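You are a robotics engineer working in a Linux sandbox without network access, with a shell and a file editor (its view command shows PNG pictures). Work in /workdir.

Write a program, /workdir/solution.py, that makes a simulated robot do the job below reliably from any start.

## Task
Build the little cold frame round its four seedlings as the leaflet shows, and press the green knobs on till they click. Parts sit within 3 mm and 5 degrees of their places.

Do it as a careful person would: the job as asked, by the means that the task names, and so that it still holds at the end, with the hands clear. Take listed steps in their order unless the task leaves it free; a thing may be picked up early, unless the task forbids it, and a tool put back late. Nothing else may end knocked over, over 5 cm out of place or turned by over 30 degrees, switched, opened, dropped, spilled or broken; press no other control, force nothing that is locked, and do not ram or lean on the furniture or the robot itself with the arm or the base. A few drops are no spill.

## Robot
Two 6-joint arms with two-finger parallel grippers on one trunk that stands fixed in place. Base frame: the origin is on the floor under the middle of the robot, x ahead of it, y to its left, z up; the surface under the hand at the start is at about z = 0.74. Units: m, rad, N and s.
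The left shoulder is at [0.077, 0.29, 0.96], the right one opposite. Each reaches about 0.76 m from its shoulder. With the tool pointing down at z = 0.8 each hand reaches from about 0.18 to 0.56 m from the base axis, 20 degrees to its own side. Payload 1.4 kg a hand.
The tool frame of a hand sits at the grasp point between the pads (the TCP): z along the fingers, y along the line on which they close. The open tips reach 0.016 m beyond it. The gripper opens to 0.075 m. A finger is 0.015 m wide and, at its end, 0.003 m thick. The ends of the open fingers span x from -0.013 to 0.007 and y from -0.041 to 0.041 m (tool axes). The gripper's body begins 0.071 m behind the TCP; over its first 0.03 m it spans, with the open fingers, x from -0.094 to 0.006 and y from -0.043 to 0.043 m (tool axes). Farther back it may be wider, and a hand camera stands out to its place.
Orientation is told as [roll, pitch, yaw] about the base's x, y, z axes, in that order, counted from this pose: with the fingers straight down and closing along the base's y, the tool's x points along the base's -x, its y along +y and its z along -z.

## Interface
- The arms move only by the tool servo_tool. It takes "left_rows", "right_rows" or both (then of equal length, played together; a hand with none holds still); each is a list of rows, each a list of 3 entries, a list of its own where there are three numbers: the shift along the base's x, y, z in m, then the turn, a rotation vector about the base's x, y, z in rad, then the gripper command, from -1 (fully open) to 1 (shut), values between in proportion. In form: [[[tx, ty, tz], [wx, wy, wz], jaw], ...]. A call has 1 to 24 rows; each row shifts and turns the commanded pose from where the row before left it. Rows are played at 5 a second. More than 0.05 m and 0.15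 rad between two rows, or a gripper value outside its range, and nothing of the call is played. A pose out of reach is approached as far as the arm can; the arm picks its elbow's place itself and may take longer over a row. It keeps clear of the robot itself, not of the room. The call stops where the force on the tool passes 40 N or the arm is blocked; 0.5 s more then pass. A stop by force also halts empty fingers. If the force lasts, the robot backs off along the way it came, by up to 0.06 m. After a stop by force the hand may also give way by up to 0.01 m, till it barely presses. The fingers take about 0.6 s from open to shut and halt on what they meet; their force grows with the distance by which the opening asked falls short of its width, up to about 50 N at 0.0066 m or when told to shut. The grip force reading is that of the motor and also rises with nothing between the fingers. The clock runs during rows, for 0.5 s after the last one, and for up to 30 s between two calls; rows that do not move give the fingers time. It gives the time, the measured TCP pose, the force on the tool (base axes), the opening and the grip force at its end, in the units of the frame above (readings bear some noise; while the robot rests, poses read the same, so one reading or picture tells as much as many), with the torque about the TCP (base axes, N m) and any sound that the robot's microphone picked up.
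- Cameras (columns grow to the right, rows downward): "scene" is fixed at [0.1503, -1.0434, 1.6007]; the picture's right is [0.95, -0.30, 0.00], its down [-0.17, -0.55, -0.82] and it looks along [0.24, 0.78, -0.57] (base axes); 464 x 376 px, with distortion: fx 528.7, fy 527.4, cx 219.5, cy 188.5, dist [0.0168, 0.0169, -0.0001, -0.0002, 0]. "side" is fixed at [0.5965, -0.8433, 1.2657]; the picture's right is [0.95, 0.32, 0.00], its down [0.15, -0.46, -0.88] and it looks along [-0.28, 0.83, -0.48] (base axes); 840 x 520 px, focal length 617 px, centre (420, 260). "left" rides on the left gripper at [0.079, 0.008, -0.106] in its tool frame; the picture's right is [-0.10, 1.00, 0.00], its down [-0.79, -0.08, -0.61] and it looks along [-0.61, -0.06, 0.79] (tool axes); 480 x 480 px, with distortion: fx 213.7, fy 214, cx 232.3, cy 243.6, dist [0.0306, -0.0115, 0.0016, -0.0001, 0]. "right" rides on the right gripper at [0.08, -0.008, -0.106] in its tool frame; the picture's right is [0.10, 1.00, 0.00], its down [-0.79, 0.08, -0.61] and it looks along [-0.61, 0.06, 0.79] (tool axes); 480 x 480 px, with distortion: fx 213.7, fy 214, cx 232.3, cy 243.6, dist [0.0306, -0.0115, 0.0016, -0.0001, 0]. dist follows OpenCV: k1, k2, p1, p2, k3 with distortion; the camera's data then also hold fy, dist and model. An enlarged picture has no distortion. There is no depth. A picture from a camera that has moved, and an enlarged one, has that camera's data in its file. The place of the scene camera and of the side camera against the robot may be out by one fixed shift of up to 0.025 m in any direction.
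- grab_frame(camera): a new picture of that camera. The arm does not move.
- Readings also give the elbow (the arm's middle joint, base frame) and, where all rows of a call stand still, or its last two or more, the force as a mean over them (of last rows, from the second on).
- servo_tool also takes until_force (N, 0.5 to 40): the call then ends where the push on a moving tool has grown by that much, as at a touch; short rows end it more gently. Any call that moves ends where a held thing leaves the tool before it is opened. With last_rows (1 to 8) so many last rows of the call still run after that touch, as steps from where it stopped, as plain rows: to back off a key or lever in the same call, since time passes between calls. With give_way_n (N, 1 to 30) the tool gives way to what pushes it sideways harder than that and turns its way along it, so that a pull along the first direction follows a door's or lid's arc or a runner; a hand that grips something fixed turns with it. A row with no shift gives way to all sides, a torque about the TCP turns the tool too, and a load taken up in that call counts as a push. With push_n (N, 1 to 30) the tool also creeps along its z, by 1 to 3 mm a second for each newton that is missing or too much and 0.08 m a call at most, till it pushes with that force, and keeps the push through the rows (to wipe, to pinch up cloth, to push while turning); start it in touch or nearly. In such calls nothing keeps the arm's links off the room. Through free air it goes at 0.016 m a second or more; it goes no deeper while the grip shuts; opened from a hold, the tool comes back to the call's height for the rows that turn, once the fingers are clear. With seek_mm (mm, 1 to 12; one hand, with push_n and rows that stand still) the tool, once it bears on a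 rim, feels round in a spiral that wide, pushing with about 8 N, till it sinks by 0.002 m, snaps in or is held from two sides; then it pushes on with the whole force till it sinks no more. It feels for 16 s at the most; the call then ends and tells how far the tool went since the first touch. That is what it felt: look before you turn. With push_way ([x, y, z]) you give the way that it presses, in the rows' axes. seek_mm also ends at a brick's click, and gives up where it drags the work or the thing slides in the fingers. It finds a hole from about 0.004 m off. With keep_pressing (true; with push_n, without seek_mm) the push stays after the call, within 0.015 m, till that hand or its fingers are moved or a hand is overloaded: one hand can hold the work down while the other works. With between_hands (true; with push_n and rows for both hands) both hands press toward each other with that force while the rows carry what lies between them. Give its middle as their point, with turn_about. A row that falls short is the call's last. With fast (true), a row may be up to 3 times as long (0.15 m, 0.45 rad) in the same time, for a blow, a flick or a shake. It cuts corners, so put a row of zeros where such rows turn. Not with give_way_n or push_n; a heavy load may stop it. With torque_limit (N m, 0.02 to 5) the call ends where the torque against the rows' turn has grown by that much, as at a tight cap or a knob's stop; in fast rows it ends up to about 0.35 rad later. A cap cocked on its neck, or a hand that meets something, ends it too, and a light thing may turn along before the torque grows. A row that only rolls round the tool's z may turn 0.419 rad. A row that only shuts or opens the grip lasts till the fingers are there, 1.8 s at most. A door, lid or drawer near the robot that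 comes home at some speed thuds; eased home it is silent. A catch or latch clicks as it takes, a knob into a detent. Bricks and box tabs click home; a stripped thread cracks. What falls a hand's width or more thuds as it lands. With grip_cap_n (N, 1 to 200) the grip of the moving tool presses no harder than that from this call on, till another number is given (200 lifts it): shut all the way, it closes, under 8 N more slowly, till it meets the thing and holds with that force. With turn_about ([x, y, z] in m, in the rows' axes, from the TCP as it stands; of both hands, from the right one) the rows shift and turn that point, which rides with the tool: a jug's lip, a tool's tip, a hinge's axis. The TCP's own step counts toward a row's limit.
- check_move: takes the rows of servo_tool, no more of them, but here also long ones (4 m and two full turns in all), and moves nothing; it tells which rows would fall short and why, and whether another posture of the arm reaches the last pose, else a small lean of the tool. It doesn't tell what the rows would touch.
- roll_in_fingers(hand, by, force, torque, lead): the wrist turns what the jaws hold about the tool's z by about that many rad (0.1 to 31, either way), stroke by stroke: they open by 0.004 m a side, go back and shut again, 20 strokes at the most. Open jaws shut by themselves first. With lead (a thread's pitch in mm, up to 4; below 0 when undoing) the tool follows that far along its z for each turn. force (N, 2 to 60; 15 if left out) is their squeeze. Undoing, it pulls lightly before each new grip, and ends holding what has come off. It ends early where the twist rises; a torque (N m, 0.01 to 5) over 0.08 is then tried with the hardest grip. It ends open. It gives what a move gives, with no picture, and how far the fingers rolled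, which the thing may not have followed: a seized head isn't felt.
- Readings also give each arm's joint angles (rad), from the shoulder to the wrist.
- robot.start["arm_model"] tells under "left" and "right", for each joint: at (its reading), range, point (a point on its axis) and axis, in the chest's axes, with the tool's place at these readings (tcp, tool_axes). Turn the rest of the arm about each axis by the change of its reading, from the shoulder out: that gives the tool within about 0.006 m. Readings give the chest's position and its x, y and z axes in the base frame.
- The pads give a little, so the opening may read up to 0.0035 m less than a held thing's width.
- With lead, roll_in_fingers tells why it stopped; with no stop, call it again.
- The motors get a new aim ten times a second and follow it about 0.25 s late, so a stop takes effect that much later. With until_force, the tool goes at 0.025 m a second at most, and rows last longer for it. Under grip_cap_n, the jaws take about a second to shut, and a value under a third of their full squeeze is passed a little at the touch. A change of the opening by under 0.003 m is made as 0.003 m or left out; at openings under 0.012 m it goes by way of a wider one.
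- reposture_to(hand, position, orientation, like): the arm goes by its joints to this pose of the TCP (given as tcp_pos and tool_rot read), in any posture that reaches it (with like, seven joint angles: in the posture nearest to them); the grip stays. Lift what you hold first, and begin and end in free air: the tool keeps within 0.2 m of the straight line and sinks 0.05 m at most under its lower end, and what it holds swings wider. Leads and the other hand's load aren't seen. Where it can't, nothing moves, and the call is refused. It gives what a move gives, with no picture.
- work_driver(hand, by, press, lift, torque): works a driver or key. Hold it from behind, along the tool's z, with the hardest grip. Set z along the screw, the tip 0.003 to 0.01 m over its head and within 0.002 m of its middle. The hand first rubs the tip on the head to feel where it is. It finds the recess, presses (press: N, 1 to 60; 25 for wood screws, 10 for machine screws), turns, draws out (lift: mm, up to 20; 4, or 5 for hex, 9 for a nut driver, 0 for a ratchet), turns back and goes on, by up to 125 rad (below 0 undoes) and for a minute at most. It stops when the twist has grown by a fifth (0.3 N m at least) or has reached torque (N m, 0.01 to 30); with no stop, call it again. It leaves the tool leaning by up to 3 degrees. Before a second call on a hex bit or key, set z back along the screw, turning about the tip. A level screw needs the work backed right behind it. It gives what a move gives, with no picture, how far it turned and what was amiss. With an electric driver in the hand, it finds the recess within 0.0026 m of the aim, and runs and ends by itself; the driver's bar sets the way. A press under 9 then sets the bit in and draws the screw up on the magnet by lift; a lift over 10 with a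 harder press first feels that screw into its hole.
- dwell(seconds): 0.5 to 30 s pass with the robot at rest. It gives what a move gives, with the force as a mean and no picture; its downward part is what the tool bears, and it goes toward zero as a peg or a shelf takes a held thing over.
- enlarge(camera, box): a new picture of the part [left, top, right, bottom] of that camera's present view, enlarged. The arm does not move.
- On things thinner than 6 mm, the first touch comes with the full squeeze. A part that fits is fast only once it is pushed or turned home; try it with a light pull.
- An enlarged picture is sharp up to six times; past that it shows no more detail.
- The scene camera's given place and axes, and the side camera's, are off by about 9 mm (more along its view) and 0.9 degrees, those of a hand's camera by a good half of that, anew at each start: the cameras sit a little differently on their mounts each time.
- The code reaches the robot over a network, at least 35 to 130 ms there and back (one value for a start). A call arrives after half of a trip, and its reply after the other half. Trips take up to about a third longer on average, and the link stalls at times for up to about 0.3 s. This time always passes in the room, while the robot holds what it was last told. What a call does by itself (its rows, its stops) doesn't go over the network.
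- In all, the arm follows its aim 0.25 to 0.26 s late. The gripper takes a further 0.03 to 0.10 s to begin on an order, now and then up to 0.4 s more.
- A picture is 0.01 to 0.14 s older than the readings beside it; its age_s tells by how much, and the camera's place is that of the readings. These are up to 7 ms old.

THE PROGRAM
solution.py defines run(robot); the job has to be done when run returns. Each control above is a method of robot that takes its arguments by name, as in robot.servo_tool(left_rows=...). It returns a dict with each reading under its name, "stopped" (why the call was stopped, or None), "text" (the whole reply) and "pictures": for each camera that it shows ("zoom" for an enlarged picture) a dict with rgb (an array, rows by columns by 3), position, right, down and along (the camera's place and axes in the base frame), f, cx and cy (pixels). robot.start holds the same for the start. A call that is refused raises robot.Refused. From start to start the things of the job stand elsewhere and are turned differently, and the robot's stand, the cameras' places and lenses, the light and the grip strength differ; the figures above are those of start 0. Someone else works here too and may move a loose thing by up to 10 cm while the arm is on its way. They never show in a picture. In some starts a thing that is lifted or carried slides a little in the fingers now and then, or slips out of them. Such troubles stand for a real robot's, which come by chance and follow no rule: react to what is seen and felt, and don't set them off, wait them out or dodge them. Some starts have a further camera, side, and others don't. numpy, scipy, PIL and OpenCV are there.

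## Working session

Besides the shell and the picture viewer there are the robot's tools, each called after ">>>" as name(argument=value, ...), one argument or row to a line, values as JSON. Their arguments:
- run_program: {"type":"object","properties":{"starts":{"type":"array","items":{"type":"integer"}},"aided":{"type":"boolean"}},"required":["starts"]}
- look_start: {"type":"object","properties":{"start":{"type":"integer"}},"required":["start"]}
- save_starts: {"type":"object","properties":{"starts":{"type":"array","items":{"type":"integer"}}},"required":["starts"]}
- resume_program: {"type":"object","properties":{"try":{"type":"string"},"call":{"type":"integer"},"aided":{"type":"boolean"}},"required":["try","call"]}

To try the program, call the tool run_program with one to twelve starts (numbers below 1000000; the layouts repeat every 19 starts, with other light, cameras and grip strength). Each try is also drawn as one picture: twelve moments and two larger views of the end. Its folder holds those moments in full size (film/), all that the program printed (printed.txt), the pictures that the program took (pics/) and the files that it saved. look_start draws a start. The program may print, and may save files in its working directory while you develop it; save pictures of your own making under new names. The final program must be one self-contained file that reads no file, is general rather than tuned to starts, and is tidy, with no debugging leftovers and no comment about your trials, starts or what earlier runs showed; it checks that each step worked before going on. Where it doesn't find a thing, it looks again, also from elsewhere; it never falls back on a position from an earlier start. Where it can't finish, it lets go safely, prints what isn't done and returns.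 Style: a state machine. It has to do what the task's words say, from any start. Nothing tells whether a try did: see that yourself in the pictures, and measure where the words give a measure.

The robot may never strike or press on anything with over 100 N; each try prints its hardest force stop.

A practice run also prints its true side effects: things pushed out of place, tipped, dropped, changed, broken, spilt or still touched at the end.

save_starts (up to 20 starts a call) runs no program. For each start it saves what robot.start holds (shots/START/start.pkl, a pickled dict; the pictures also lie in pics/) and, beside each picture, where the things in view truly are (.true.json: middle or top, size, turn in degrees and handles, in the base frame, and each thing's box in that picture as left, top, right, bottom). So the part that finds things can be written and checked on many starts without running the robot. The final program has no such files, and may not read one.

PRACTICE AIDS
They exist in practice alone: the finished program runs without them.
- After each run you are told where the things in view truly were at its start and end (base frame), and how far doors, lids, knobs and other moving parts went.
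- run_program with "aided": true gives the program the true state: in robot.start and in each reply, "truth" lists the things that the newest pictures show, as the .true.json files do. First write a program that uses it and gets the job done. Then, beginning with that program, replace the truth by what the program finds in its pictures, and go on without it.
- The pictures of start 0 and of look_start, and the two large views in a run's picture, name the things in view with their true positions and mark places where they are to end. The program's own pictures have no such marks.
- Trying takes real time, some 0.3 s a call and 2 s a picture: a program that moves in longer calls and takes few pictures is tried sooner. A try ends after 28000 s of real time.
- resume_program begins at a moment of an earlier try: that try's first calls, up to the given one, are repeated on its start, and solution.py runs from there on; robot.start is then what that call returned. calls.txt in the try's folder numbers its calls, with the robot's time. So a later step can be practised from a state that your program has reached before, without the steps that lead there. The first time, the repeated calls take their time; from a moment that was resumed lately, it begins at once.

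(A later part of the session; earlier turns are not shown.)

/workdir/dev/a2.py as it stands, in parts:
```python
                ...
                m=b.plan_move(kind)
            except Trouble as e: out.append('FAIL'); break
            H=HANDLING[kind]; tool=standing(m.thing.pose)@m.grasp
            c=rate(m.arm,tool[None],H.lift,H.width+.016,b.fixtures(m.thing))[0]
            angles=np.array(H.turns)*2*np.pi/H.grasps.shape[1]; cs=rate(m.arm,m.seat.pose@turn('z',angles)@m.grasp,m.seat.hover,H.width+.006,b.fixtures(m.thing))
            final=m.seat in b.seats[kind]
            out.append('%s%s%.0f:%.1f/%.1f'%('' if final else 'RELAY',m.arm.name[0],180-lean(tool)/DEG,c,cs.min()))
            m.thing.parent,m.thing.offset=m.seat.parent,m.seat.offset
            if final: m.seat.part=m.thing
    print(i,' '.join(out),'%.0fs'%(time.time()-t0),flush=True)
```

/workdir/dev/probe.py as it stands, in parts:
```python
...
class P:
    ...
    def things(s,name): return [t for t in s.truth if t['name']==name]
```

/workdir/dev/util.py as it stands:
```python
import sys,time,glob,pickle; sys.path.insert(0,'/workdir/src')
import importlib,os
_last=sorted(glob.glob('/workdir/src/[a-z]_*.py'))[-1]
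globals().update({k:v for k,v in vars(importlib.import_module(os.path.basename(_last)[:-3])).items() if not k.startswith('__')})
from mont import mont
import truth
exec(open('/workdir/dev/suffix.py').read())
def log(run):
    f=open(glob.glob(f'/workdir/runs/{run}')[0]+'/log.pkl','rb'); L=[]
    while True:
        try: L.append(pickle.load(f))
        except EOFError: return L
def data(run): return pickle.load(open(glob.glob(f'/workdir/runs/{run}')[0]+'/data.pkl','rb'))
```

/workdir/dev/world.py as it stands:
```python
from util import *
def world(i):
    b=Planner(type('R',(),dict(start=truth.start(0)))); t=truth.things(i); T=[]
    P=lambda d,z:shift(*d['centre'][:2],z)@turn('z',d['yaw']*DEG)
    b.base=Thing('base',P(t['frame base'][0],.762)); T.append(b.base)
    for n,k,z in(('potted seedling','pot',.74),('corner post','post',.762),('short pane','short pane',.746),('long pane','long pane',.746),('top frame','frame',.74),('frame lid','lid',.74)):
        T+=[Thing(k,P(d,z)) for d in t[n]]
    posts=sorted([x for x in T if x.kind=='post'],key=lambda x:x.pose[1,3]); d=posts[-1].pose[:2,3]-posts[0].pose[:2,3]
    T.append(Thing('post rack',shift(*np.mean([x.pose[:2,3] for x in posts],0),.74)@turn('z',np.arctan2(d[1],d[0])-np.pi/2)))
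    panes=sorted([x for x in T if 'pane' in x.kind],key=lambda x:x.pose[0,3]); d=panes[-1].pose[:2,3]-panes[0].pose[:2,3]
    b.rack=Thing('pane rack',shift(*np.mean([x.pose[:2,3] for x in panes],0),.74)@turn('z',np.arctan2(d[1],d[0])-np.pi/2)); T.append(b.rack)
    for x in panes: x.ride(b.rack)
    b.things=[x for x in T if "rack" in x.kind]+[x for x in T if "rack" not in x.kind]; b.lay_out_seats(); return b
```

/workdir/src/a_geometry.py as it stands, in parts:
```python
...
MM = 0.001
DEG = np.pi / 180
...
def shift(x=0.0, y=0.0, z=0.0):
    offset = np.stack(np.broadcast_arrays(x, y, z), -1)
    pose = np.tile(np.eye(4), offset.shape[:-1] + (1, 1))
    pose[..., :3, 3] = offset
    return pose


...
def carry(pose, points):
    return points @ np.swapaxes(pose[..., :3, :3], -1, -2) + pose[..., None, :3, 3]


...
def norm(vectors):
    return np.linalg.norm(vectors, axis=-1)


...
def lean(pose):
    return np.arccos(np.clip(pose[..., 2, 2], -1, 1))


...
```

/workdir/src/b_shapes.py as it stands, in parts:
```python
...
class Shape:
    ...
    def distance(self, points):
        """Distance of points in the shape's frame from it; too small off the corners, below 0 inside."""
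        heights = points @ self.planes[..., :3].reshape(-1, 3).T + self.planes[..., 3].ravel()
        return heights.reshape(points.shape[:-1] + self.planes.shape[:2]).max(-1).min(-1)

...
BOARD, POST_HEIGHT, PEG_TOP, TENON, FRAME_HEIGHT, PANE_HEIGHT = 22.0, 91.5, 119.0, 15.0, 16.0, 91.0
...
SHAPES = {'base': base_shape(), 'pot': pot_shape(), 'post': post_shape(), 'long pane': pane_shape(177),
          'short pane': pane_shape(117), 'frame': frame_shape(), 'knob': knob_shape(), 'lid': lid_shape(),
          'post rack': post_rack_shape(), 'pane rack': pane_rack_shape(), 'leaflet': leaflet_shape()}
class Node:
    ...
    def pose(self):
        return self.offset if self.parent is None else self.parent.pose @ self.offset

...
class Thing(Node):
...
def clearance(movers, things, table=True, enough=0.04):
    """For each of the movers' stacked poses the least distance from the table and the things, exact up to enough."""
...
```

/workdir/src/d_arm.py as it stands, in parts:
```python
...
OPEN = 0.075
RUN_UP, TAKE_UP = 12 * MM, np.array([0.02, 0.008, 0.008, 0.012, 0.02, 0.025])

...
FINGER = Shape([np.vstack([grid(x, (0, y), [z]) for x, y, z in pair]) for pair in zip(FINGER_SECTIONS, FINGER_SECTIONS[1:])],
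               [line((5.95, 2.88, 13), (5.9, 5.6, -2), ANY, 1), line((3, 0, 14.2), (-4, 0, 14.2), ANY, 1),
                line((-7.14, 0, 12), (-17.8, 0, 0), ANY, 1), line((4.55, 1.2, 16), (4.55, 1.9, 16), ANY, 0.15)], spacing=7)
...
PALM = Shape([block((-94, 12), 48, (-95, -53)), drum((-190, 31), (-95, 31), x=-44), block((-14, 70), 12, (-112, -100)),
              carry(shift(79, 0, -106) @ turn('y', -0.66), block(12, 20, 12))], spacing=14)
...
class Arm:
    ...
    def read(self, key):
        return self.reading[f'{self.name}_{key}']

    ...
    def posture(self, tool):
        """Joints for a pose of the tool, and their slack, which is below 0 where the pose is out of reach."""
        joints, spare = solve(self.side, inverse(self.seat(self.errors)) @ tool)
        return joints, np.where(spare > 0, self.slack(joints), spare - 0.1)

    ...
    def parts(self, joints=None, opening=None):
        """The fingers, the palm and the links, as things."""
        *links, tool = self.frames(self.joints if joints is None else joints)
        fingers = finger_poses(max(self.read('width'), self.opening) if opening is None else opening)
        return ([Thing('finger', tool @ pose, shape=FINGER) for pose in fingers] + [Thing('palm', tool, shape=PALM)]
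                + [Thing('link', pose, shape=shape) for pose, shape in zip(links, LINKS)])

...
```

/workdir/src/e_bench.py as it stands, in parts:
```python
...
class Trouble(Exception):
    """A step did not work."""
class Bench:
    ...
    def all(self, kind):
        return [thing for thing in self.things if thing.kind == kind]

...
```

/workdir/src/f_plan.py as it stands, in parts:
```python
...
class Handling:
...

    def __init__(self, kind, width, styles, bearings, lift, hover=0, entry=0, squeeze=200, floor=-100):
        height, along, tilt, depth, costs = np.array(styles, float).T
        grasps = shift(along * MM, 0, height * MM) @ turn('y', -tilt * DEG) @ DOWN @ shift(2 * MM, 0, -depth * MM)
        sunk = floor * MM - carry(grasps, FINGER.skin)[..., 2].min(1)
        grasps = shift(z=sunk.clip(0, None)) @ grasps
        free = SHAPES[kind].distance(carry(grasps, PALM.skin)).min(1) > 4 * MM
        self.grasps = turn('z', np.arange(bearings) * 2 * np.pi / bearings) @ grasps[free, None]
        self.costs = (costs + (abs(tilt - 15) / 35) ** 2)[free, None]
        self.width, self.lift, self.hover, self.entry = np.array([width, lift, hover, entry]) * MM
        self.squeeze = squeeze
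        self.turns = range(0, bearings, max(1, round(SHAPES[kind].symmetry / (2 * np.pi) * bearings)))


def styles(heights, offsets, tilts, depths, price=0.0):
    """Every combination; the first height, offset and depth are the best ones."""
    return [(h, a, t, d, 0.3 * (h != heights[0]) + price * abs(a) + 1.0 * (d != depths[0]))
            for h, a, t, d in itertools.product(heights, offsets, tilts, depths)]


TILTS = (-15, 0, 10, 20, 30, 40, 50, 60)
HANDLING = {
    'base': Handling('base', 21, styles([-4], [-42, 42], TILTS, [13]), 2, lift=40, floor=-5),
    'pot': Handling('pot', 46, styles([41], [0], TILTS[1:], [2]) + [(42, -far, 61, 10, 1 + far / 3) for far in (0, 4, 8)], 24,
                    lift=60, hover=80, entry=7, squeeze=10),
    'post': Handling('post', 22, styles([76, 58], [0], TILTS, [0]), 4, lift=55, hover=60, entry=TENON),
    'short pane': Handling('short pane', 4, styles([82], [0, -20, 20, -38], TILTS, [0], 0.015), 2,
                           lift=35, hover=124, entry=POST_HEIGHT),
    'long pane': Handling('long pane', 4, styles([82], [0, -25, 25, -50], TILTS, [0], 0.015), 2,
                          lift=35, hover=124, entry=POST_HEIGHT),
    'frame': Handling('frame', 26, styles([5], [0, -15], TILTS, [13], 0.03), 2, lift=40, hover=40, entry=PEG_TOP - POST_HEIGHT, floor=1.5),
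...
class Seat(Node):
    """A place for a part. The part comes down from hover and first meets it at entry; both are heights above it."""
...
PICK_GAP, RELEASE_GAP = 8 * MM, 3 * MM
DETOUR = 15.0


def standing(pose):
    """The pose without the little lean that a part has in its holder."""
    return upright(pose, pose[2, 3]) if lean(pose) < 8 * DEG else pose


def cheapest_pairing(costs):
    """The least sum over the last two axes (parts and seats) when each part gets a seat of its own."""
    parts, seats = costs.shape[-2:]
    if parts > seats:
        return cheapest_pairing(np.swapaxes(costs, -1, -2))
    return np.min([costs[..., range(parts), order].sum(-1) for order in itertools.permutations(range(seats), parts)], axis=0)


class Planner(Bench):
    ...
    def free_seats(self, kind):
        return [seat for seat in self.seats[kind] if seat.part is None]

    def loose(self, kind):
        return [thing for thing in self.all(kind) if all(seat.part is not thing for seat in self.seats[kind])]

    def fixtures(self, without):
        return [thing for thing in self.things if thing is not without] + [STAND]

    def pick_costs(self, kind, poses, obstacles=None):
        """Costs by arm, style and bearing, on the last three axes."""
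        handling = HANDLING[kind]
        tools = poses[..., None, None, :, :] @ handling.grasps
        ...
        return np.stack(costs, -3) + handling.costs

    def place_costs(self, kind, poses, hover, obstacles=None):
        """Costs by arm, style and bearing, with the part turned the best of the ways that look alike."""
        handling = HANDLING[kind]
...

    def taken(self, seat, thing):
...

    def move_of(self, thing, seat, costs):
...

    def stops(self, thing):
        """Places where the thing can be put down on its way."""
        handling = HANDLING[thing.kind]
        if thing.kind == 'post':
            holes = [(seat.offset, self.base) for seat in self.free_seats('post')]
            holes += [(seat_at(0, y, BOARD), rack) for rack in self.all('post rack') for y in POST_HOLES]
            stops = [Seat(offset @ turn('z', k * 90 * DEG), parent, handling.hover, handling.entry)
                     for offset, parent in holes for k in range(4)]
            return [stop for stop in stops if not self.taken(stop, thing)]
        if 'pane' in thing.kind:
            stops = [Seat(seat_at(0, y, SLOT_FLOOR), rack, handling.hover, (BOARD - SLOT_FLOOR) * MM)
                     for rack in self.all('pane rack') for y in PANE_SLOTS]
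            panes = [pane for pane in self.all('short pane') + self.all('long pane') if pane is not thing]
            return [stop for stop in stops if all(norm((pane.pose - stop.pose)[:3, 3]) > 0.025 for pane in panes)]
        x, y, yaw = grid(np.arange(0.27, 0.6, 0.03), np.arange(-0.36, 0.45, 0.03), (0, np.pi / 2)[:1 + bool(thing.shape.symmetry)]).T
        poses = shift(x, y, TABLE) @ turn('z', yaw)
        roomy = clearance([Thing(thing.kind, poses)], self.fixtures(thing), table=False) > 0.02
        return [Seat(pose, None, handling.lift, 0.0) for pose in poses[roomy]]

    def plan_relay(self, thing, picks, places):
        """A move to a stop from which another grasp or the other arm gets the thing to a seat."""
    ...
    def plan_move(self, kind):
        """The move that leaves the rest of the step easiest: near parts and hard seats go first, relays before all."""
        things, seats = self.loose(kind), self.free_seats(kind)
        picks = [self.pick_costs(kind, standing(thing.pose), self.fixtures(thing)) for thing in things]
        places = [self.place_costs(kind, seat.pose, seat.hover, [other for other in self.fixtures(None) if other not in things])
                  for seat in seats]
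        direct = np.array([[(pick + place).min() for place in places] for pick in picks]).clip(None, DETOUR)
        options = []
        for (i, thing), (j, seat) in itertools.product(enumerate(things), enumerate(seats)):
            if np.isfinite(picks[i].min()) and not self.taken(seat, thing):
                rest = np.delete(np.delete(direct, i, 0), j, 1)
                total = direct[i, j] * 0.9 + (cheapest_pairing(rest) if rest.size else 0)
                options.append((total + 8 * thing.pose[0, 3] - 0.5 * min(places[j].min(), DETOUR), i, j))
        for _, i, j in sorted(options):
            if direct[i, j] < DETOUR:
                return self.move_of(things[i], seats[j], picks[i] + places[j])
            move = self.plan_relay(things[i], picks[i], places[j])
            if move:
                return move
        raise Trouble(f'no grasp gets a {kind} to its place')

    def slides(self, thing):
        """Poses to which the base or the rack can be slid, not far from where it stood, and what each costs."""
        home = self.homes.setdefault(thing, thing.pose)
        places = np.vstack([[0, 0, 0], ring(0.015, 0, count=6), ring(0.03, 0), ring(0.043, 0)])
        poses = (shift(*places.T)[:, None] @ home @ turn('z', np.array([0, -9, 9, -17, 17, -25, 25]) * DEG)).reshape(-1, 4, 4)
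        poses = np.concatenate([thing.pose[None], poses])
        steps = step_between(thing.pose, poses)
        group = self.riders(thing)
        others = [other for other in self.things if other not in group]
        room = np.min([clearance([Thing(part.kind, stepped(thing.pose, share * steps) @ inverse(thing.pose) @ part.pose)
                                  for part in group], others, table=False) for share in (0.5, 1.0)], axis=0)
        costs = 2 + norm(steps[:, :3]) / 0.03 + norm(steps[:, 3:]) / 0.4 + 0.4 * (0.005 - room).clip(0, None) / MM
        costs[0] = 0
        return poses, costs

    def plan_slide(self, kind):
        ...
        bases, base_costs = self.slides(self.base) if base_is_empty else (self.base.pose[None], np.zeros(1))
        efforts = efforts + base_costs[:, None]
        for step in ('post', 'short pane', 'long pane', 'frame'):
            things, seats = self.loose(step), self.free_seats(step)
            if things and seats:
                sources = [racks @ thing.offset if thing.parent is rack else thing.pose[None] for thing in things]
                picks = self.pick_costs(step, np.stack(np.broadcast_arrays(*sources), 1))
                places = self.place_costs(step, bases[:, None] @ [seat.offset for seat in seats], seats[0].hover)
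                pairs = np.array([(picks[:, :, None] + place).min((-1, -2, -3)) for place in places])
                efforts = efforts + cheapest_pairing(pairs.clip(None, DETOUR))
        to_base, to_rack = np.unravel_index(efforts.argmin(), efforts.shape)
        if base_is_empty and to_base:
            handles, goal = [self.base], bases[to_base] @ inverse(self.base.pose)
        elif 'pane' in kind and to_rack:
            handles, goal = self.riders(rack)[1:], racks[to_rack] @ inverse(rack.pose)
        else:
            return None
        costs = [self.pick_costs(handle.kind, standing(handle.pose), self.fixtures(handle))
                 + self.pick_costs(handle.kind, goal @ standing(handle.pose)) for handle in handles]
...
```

```bash
cd /workdir/dev; python - <<'E'
s=open('a2.py').read()
s=s.replace("except Trouble as e: out.append('FAIL'); break","""except Trouble as e:
                out.append('FAIL'); H=HANDLING[kind]; t=b.loose(kind)[0]; se=b.free_seats(kind)[0]
                if 'pane' in kind:
                    for nm,c in(('pick',b.pick_costs(kind,t.pose)),('pickO',b.pick_costs(kind,t.pose,b.fixtures(t))),('place',b.place_costs(kind,se.pose,se.hover)),('placeO',b.place_costs(kind,se.pose,se.hover,b.fixtures(t)))):
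                        out.append('\\n  %s %s'%(nm,[(int(a),round(H.grasps[k,0,0,3]*1e3),round(180-lean(H.grasps[k,0])/DEG),round(float(c[a,k].min()),1)) for a,k in zip(*np.nonzero(np.isfinite(c.min(-1))))][:12]))
                    out.append('\\n seat %s pane %s\\n'%(se.pose[:3,3],t.pose[:3,3]))
                break""")
open('a2.py','w').write(s)
E
export OMP_NUM_THREADS=1 OPENBLAS_NUM_THREADS=1; python a2.py 4 5 > /tmp/o1 2>&1 & python a2.py 12 13 > /tmp/o2 2>&1; wait; cat /tmp/o1 /tmp/o2
```

```text
4 | pot [base -37 22 17] r20:0.1/0.1 r20:0.1/0.1 r40:0.1/0.2 r30:0.3/0.4 | post r40:0.5/0.3 r10:1.3/0.1 r30:0.1/0.2 r20:0.2/0.3 | short [pane rack 0 0 17] l20:0.1/0.3 FAIL 
  pick [(0, -2, 15, 1.1), (0, -2, 0, 0.7), (0, -2, 10, 0.3), (0, -2, 20, 0.2), (0, -2, 30, 0.4), (0, -2, 40, 0.7), (0, -1, 50, 1.1), (0, -1, 60, 1.8), (0, -22, 15, 1.5), (0, -22, 0, 0.9), (0, -22, 10, 0.5), (0, -22, 20, 0.5)] 
  pickO [(0, -2, 15, 1.6), (0, -2, 0, 0.7), (0, -2, 10, 0.3), (0, -2, 20, 0.2), (0, -2, 30, 0.4), (0, -2, 40, 0.9), (0, -1, 50, 2.0), (0, -1, 60, 3.3), (0, -22, 15, 2.0), (0, -22, 0, 0.9), (0, -22, 10, 0.5), (0, -22, 20, 0.5)] 
  place [(0, -1, 60, 0.3), (0, -21, 50, 1.9), (0, -21, 60, 0.3), (0, 19, 60, 0.4), (0, -39, 50, 0.6), (0, -39, 60, 0.2)] 
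  placeO [] 
 seat [ 0.55 -0.03  0.76] pane [0.53 0.26 0.75]
 | long  l30:0.3/0.2 FAIL 
  pick [(0, -2, 40, 1.4), (0, -1, 50, 1.4), (0, -1, 60, 1.9), (0, -27, 40, 1.5), (0, -26, 50, 1.8), (0, -26, 60, 2.3), (0, 23, 15, 3.1), (0, 24, 50, 1.8), (0, -52, 40, 1.8), (0, -51, 50, 2.2), (0, -51, 60, 2.7)] 
  pickO [(0, -2, 40, 1.4), (0, -1, 50, 1.4), (0, -1, 60, 1.9), (0, -27, 40, 1.5), (0, -26, 50, 1.8), (0, -26, 60, 2.3), (0, 23, 15, 3.1), (0, 24, 50, 1.8), (0, -52, 40, 1.8), (0, -51, 50, 2.2), (0, -51, 60, 2.7)] 
  place [(0, -1, 50, 1.3), (0, -1, 60, 0.3), (0, -26, 50, 0.5), (0, -26, 60, 0.2), (0, -51, 50, 0.4), (0, -51, 60, 0.2), (1, -2, 10, 1.7), (1, -2, 20, 0.2), (1, -2, 30, 0.1), (1, -2, 40, 0.1), (1, -1, 50, 0.1), (1, -1, 60, 0.1)] 
  placeO [(1, -2, 10, 1.7), (1, -2, 20, 0.5), (1, -2, 30, 0.8), (1, -2, 40, 1.3), (1, -27, 10, 0.5), (1, -27, 20, 0.2), (1, -27, 30, 0.1), (1, -27, 40, 1.0), (1, 23, 20, 0.7), (1, -52, 10, 0.5), (1, -52, 20, 1.1)] 
 seat [ 0.47 -0.11  0.76] pane [0.61 0.28 0.75]
 | frame l30:1.0/0.3 | lid r30:0.1/0.2 r20:0.1/0.2 15s
5 | pot r20:0.1/0.2 r20:0.1/0.4 r20:0.3/0.1 r30:0.2/0.5 | post r20:1.7/0.1 r20:1.1/0.4 r40:0.1/0.3 r20:1.0/0.2 | short l50:1.0/1.9 l20:0.2/0.2 | long  l20:0.2/0.6 FAIL 
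  pick [(0, -2, 20, 0.6), (0, -2, 30, 0.4), (0, -2, 40, 0.7), (0, -1, 50, 1.1), (0, -1, 60, 1.8), (0, -27, 20, 0.7), (0, -27, 30, 0.8), (0, -27, 40, 1.1), (0, -26, 50, 1.5), (0, -26, 60, 2.2), (0, 23, 30, 0.9), (0, 23, 40, 1.1)] 
  pickO [(0, -2, 20, 0.6), (0, -2, 30, 0.4), (0, -2, 40, 0.7), (0, -1, 50, 1.1), (0, -1, 60, 1.8), (0, -27, 20, 0.7), (0, -27, 30, 0.8), (0, -27, 40, 1.1), (0, -26, 50, 1.5), (0, -26, 60, 2.2), (0, 23, 30, 0.9), (0, 23, 40, 1.1)] 
  place [(0, -1, 50, 0.4), (0, -1, 60, 0.2), (0, -26, 50, 0.3), (0, -26, 60, 0.2), (0, 24, 50, 0.6), (0, -52, 40, 0.6), (0, -51, 50, 0.3), (0, -51, 60, 0.2), (1, -2, 40, 0.5), (1, -1, 50, 0.3), (1, -1, 60, 0.2), (1, -27, 40, 0.4)] 
  placeO [(1, -2, 40, 1.7), (1, -27, 40, 1.3)] 
 seat [ 0.51 -0.03  0.76] pane [0.59 0.27 0.75]
 | frame l20:1.0/0.3 | lid r20:0.1/0.2 r20:0.1/0.3 11s
12 | pot r20:0.1/0.2 r20:0.1/0.2 r30:0.1/0.2 l50:1.1/0.2 | post r20:0.4/0.1 r30:0.2/0.4 RELAYr40:0.6/0.2 l30:0.1/0.2 r30:0.4/0.2 | short [pane rack -15 0 -25] l20:0.2/0.2 FAIL 
  pick [(0, -2, 15, 1.6), (0, -2, 0, 1.0), (0, -2, 10, 0.3), (0, -2, 20, 0.2), (0, -2, 30, 0.3), (0, -2, 40, 0.7), (0, -1, 50, 1.1), (0, -1, 60, 1.8), (0, -22, 15, 2.5), (0, -22, 0, 0.9), (0, -22, 10, 0.5), (0, -22, 20, 0.5)] 
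  pickO [(0, -2, 15, 2.1), (0, -2, 0, 1.0), (0, -2, 10, 0.3), (0, -2, 20, 0.2), (0, -2, 30, 0.3), (0, -2, 40, 0.8), (0, -1, 50, 2.0), (0, -1, 60, 3.3), (0, -22, 15, 3.0), (0, -22, 0, 0.9), (0, -22, 10, 0.5), (0, -22, 20, 0.5)] 
  place [(0, -1, 60, 0.5), (0, -21, 60, 0.5), (0, 19, 60, 0.5), (0, -39, 60, 0.5), (1, -1, 60, 0.4), (1, -21, 60, 0.3), (1, 19, 60, 0.6), (1, -39, 60, 0.3)] 
  placeO [] 
 seat [0.54 0.04 0.76] pane [0.54 0.33 0.75]
 | long  l20:0.3/0.2 l30:1.2/0.2 | frame l20:0.9/0.2 | lid l30:0.2/0.2 r20:0.1/0.2 13s
13 | pot [base -37 -21 25] r20:0.1/0.2 r30:0.1/0.2 r20:0.1/0.2 l40:0.2/0.3 | post r30:1.0/1.2 RELAYr40:0.6/0.1 l40:0.1/0.3 r50:0.1/0.2 r30:0.3/0.3 | short [pane rack -15 -26 25] l20:0.2/0.2 FAIL 
  pick [(0, -2, 15, 1.5), (0, -2, 0, 2.5), (0, -2, 20, 0.4), (0, -2, 30, 0.4), (0, -2, 40, 0.7), (0, -1, 50, 1.2), (0, -1, 60, 1.8), (0, -22, 15, 2.3), (0, -22, 10, 1.0), (0, -22, 20, 0.6), (0, -22, 30, 0.7), (0, -22, 40, 1.0)] 
  pickO [(0, -2, 15, 2.1), (0, -2, 0, 2.5), (0, -2, 20, 0.4), (0, -2, 30, 0.4), (0, -2, 40, 0.9), (0, -1, 50, 2.0), (0, -1, 60, 3.3), (0, -22, 15, 2.9), (0, -22, 10, 1.0), (0, -22, 20, 0.6), (0, -22, 30, 0.7), (0, -22, 40, 1.2)] 
  place [(0, -1, 60, 0.4), (0, -21, 60, 0.4), (0, 19, 60, 0.4), (0, -39, 60, 0.4), (1, -2, 20, 2.4), (1, -2, 30, 0.2), (1, -2, 40, 0.2), (1, -1, 50, 0.1), (1, -1, 60, 0.1), (1, -22, 20, 0.4), (1, -22, 30, 0.2), (1, -22, 40, 0.1)] 
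  placeO [(1, -2, 20, 2.4), (1, -2, 30, 0.5), (1, -2, 40, 1.3), (1, -22, 20, 1.3), (1, 18, 30, 0.4), (1, 18, 40, 0.9), (1, 19, 50, 1.4), (1, -40, 20, 2.5)] 
 seat [ 0.49 -0.04  0.76] pane [0.57 0.33 0.75]
 | long  RELAYl50:1.9/0.2 l20:0.2/0.5 l30:0.5/0.2 | frame l20:0.9/0.2 | lid l20:0.2/0.1 r30:0.1/0.2 15s
```

```bash
cd /workdir; python - <<'E'
p='/workdir/src/f_plan.py'; s=open(p).read()
s=s.replace("squeeze=200, floor=-100):","squeeze=200, floor=-100, posts=()):")
s=s.replace('''        free = SHAPES[kind].distance(carry(grasps, PALM.skin)).min(1) > 4 * MM
''','''        around = [Thing(kind, shift(z=1.0))] + [Thing('post', shift(x * MM, 0, 1.0)) for x in posts]
        free = clearance([Thing('palm', shift(z=1.0) @ grasps, shape=PALM)], around) > 6 * MM
        free &= clearance([Thing('finger', shift(z=1.0) @ grasps, shape=FINGER)], around[1:]) > 3 * MM
''')
s=s.replace("styles([82], [0, -20, 20, -38], TILTS, [0], 0.015), 2,\n                           lift=35, hover=124, entry=POST_HEIGHT)","styles([82, 64], [0, -20, 20, 35], TILTS, [0], 0.015), 2,\n                           lift=35, hover=123, entry=POST_HEIGHT, posts=(-65, 65))")
s=s.replace("styles([82], [0, -25, 25, -50], TILTS, [0], 0.015), 2,\n                          lift=35, hover=124, entry=POST_HEIGHT)","styles([82, 64], [0, -25, 25, -50, 50], TILTS, [0], 0.015), 2,\n                          lift=35, hover=123, entry=POST_HEIGHT, posts=(-95, 95))")
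s=s.replace('''            panes = [pane''','''            stops += [Seat(seat.offset, self.base, seat.hover, seat.entry) for seat in self.free_seats(thing.kind)]
            panes = [pane''')
s=s.replace('''        places = [self.place_costs(kind, seat.pose, seat.hover, [other for other in self.fixtures(None) if other not in things])
                  for seat in seats]
        direct = np.array([[(pick + place).min() for place in places] for pick in picks]).clip(None, DETOUR)
''','''        staying = [other for other in self.fixtures(None) if other not in things]
        places = [self.place_costs(kind, seat.pose, seat.hover, staying) for seat in seats]
        later = [self.pick_costs(kind, standing(thing.pose), staying) for thing in things]
        direct, later = [np.array([[(pick + place).min() for place in places] for pick in costs]).clip(None, DETOUR)
                         for costs in (picks, later)]
''').replace("rest = np.delete(np.delete(direct, i, 0), j, 1)","rest = np.delete(np.delete(later, i, 0), j, 1)")
open(p,'w').write(s)
p='/workdir/src/d_arm.py'; s=open(p).read()
s=s.replace("RUN_UP, TAKE_UP = 12 * MM","RUN_UP, TAKE_UP = 10 * MM")
open(p,'w').write(s)
E
cd dev; python - <<'E'
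from util import *
for k,H in HANDLING.items(): print(k,[(round(g[0,0,3]*1e3),round(g[0,2,3]*1e3),round(180-lean(g[0])/DEG)) for g in H.grasps] if 'pane' in k or k in('post','pot') else len(H.grasps))
E
export OMP_NUM_THREADS=1 OPENBLAS_NUM_THREADS=1; python a2.py 0 1 2 3 4 5 6 7 8 9 > /tmp/o1 2>&1 & python a2.py 10 11 12 13 14 15 16 17 18 > /tmp/o2 2>&1; wait; cat /tmp/o1 /tmp/o2 | sed 's/| frame.*//; s/| pot \(\[[^]]*\]\)\?[^|F]*/\1/'
```

```text
base 14
pot [(-2, 43, 0), (-2, 43, 10), (-3, 42, 20), (-3, 42, 30), (-3, 41, 40), (-3, 41, 50), (-3, 40, 60), (-10, 45, 61), (-14, 45, 61), (-18, 45, 61)]
post [(-2, 77, 15), (-2, 76, 0), (-2, 76, 10), (-2, 75, 20), (-2, 75, 30), (-2, 75, 40), (-1, 74, 50), (-1, 74, 60), (-2, 57, 40), (-1, 56, 50), (-1, 56, 60)]
short pane [(-2, 82, 10), (-2, 81, 20), (-2, 81, 30), (-2, 81, 40), (-22, 82, 0), (-22, 82, 10), (-22, 81, 20), (18, 81, 20), (18, 81, 30), (18, 81, 40), (19, 80, 50), (33, 81, 40), (-2, 63, 20), (-2, 63, 30), (-22, 64, 10), (-22, 63, 20), (18, 63, 30)]
long pane [(-2, 82, 0), (-2, 82, 10), (-2, 81, 20), (-2, 81, 30), (-2, 81, 40), (-27, 83, 15), (-27, 82, 0), (-27, 82, 10), (-27, 81, 20), (-27, 81, 30), (-27, 81, 40), (23, 82, 0), (23, 82, 10), (23, 81, 20), (-52, 83, 15), (-52, 82, 0), (-52, 82, 10), (-52, 81, 20), (48, 81, 20), (48, 81, 30), (-2, 64, 10), (-2, 63, 20), (-27, 64, 0), (-27, 64, 10), (-27, 63, 20), (-27, 63, 30), (23, 64, 10), (23, 63, 20), (-52, 64, 0), (-52, 64, 10), (-52, 63, 20)]
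frame 16
knob 7
lid 7
0 | post l30:0.4/0.2 r10:0.2/0.2 r30:0.1/0.3 r20:0.1/1.3 | short [pane rack -15 -0 -25] l30:0.1/0.7 l20:0.2/0.2 | long  l20:0.3/0.2 l30:0.9/0.3 
1 | post l40:0.3/0.1 RELAYr40:0.5/0.1 l10:0.2/0.3 r40:0.1/0.2 r30:0.3/0.1 | short l20:0.1/0.4 l20:0.2/0.2 | long  l40:1.7/2.1 l20:0.3/0.5 
2 | post r20:0.3/0.1 r30:0.2/0.4 r20:0.2/0.1 r20:0.2/0.2 | short l30:0.1/0.5 l20:0.1/0.2 | long  l20:0.2/0.7 l10:0.3/0.3 
3 | post r30:0.3/0.5 l30:0.2/0.2 l30:0.3/0.3 l40:0.3/0.2 | short [pane rack -0 0 -25] l20:0.2/0.2 l20:0.2/0.1 | long  l10:0.6/1.4 l20:0.6/0.3 
4 [base -37 21 25]| post r40:0.1/0.2 r30:0.2/0.3 r30:0.2/0.1 r10:0.4/0.3 | short l50:1.0/1.9 l20:0.3/0.3 | long  l20:1.2/0.3 FAIL 
  pick [] 
  pickO [] 
  place [(1, -2, 20, 0.2), (1, -2, 30, 0.2), (1, -2, 40, 0.1), (1, -27, 10, 0.5), (1, -27, 20, 0.2), (1, -27, 30, 0.1), (1, -27, 40, 0.1), (1, 23, 20, 0.3), (1, -52, 10, 0.3), (1, -52, 20, 0.2), (1, 48, 20, 2.0), (1, 48, 30, 0.2)] 
  placeO [(1, -2, 20, 0.5), (1, -2, 30, 0.9), (1, -2, 40, 1.3), (1, -27, 10, 0.5), (1, -27, 20, 0.2), (1, -27, 30, 0.1), (1, -27, 40, 1.0), (1, 23, 20, 0.7), (1, -52, 10, 0.5), (1, -52, 20, 1.1), (1, 48, 20, 2.0), (1, 48, 30, 1.5)] 
 seat [ 0.47 -0.11  0.76] pane [0.61 0.27 0.75]
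 
5 [base -26 15 0]| post r40:0.2/0.3 r10:1.2/0.1 r30:0.2/0.2 r20:0.2/0.4 | short l40:0.3/1.6 l20:0.2/0.2 | long  l30:0.2/0.9 l30:0.2/0.1 
6 | post r40:0.1/0.2 r10:0.4/0.1 r20:0.3/0.2 r20:0.2/0.2 | short l40:0.3/1.2 l20:0.2/0.2 | long  l30:0.2/0.2 l10:0.5/0.4 
7 | post r40:0.1/0.4 r20:0.3/0.1 r10:0.3/0.3 r20:0.1/0.2 | short l20:0.1/0.5 l20:0.2/0.2 | long  l20:0.2/0.6 l10:0.5/0.3 
8 | post r20:0.2/0.3 l50:0.4/0.1 r50:0.1/inf l40:0.2/1.3 | short [pane rack 0 0 -9] l20:0.2/0.2 l20:0.2/0.1 | long  l30:0.3/2.1 l30:0.7/0.2 
9 | post r50:0.1/1.7 RELAYr30:0.3/0.2 l10:0.2/0.3 r40:0.1/0.3 r30:0.4/0.2 | short [pane rack 0 0 -17] l20:0.1/0.3 l20:0.2/0.2 | long  RELAYl30:2.2/0.2 l40:0.6/1.9 l10:0.6/0.4 
10 [base -8 -13 9]| post r50:0.2/1.7 RELAYr40:0.3/0.1 l10:0.2/0.2 r40:0.7/0.1 r50:0.6/0.3 | short [pane rack -15 0 -25] l20:0.2/0.3 l20:0.2/0.2 | long  l40:0.7/1.7 l20:0.3/0.3 
11 | post l40:0.8/0.1 r40:0.1/0.4 r30:0.1/0.5 r20:0.4/0.2 | short [pane rack 0 0 -9] l30:0.1/0.8 l20:0.2/0.2 | long  l20:0.4/0.4 l30:0.8/0.1 
12 [base -15 -0 9]| post r50:0.1/1.7 r30:0.3/0.2 r30:0.4/0.1 r30:0.2/0.3 | short [pane rack -15 0 -25] l40:0.3/1.6 l20:0.2/0.2 | long  l20:0.4/0.5 l30:1.2/0.2 
13 [base -37 -21 9]| post RELAYr40:0.6/0.1 r20:0.2/0.1 RELAYr40:0.6/0.2 l40:0.1/0.5 r50:0.1/0.6 r30:0.3/0.3 | short [pane rack -37 -21 25] l40:0.3/1.5 l20:0.2/0.2 | long  l30:0.3/0.1 l40:0.7/1.1 
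14 | post l50:0.4/0.1 l30:0.4/0.5 l40:0.3/0.1 r30:0.3/0.2 | short [pane rack -0 0 -17] l20:0.2/0.2 l20:0.2/0.1 | long  l40:0.6/1.7 l20:0.3/0.3 
15 FAIL | post r50:0.2/1.7 l50:0.7/1.4 r20:0.3/0.2 r50:0.2/0.7 | short [pane rack -15 0 -25] l20:0.2/0.3 l20:0.2/0.1 | long  l20:0.3/0.2 l30:0.7/0.4 
16 | post r50:0.1/1.7 r30:0.2/0.3 r20:0.3/0.1 r20:0.2/0.4 | short l40:0.4/2.1 l20:0.2/0.2 | long  l30:0.3/0.2 l10:0.5/0.4 
17 [base -43 0 25]| post r50:0.1/0.3 r30:0.3/1.9 RELAYr40:0.6/0.1 l40:0.1/0.2 r30:0.3/0.3 | short [pane rack 0 0 25] l20:0.3/0.2 l50:0.1/2.0 | long  l30:0.2/0.2 l30:0.5/0.1 
18 | post l50:0.7/0.1 l50:0.5/0.3 l40:0.5/0.2 r20:0.3/0.3 | short [pane rack 0 0 -17] l20:0.1/0.3 l20:0.2/0.1 | long  l20:0.3/0.5 l30:0.5/0.3 
```

```bash
cd /workdir; python - <<'E'
p='/workdir/src/f_plan.py'; s=open(p).read()
i=s.index("        things, seats = self.loose(kind), self.free_seats(kind)\n        picks ="); j=s.index("    def slides(self")
s=s[:i]+'''        things, seats = self.loose(kind), self.free_seats(kind)
        staying = [other for other in self.fixtures(None) if other not in things]
        later = pairing_costs(self.pick_costs(kind, np.array([standing(thing.pose) for thing in things]), staying),
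                              self.place_costs(kind, np.array([seat.pose for seat in seats]), seats[0].hover, staying))
        options = []
        for (i, thing), (j, seat) in itertools.product(enumerate(things), enumerate(seats)):
            if not self.taken(seat, thing):
                rest = np.delete(np.delete(later, i, 0), j, 1)
                total = 0.7 * later[i, j] + (cheapest_pairing(rest) if rest.size else 0)
                options.append((total + 8 * thing.pose[0, 3] - 0.3 * later[:, j].min(), i, j))
        for _, i, j in sorted(options):
            obstacles = self.fixtures(things[i])
            picks = self.pick_costs(kind, standing(things[i].pose), obstacles)
            places = self.place_costs(kind, seats[j].pose, seats[j].hover, obstacles)
            if (picks + places).min() < RELAY:
                return self.move_of(things[i], seats[j], picks + places)
            move = np.isfinite(picks.min() + places.min()) and self.plan_relay(things[i], picks, places)
            if move:
                return move
        raise Trouble(f'no grasp gets a {kind} to its place')

'''+s[j:]
s=s.replace('''                pairs = np.array([(picks[:, :, None] + place).min((-1, -2, -3)) for place in places])
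                efforts = efforts + cheapest_pairing(pairs.clip(None, DETOUR))
''','''                efforts = efforts + cheapest_pairing(np.array([pairing_costs(picks, place) for place in places]))
''')
s=s.replace("DETOUR = 15.0\n","RELAY, OUT_OF_REACH = 9.0, 40.0\n")
s=s.replace('''def cheapest_pairing''','''def pairing_costs(picks, places):
    """For each part and seat the cost of the best grasp for both, or of a relay between two grasps."""
    direct = (picks[..., None, :, :, :] + places).min((-1, -2, -3))
    apart = picks.min((-1, -2, -3)).clip(None, OUT_OF_REACH)[..., None] + places.min((-1, -2, -3)).clip(None, OUT_OF_REACH)
    return np.minimum(direct, apart + RELAY)


def cheapest_pairing''')
open(p,'w').write(s)
E
cd dev; python - <<'E'
from world import *
b=world(15); t=max(b.all('pot'),key=lambda t:norm(t.pose[:2,3]-(.06,-.3))); print(t.pose[:3,3])
H=HANDLING['pot']; a=b.arms[1]
tools=t.pose@H.grasps; j,s=a.posture(tools); print(s.max(1)); print([a.posture(shift(z=z)@tools)[1].max(1)[-3:] for z in(.03,.07)])
print(b.pick_costs('pot',t.pose)[1].min(1)); k=s[-1].argmax(); parts=a.parts(j[-1,k][None],.062)
for p in parts: print(p.kind,[(o.kind,round(clearance([p],[o])[0]*1e3)) for o in b.fixtures(t) if clearance([p],[o],False)[0]<.03], clearance([p],[])*1e3)
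E
```

```text
[ 0.75 -0.03  0.74]
[-0.27 -0.31 -0.27 -0.23 -0.19 -0.15 -0.12 -0.11 -0.11 -0.1 ]
[array([-0.11, -0.11, -0.1 ]), array([-0.11, -0.11, -0.1 ])]
[inf inf inf inf inf inf inf inf inf inf]
finger [] [31.29]
finger [] [31.29]
palm [('post rack', 14)] [13.76]
link [('stand', -28)] [40.]
link [('post', 28), ('post', 20)] [40.]
link [('post', 21)] [40.]
```

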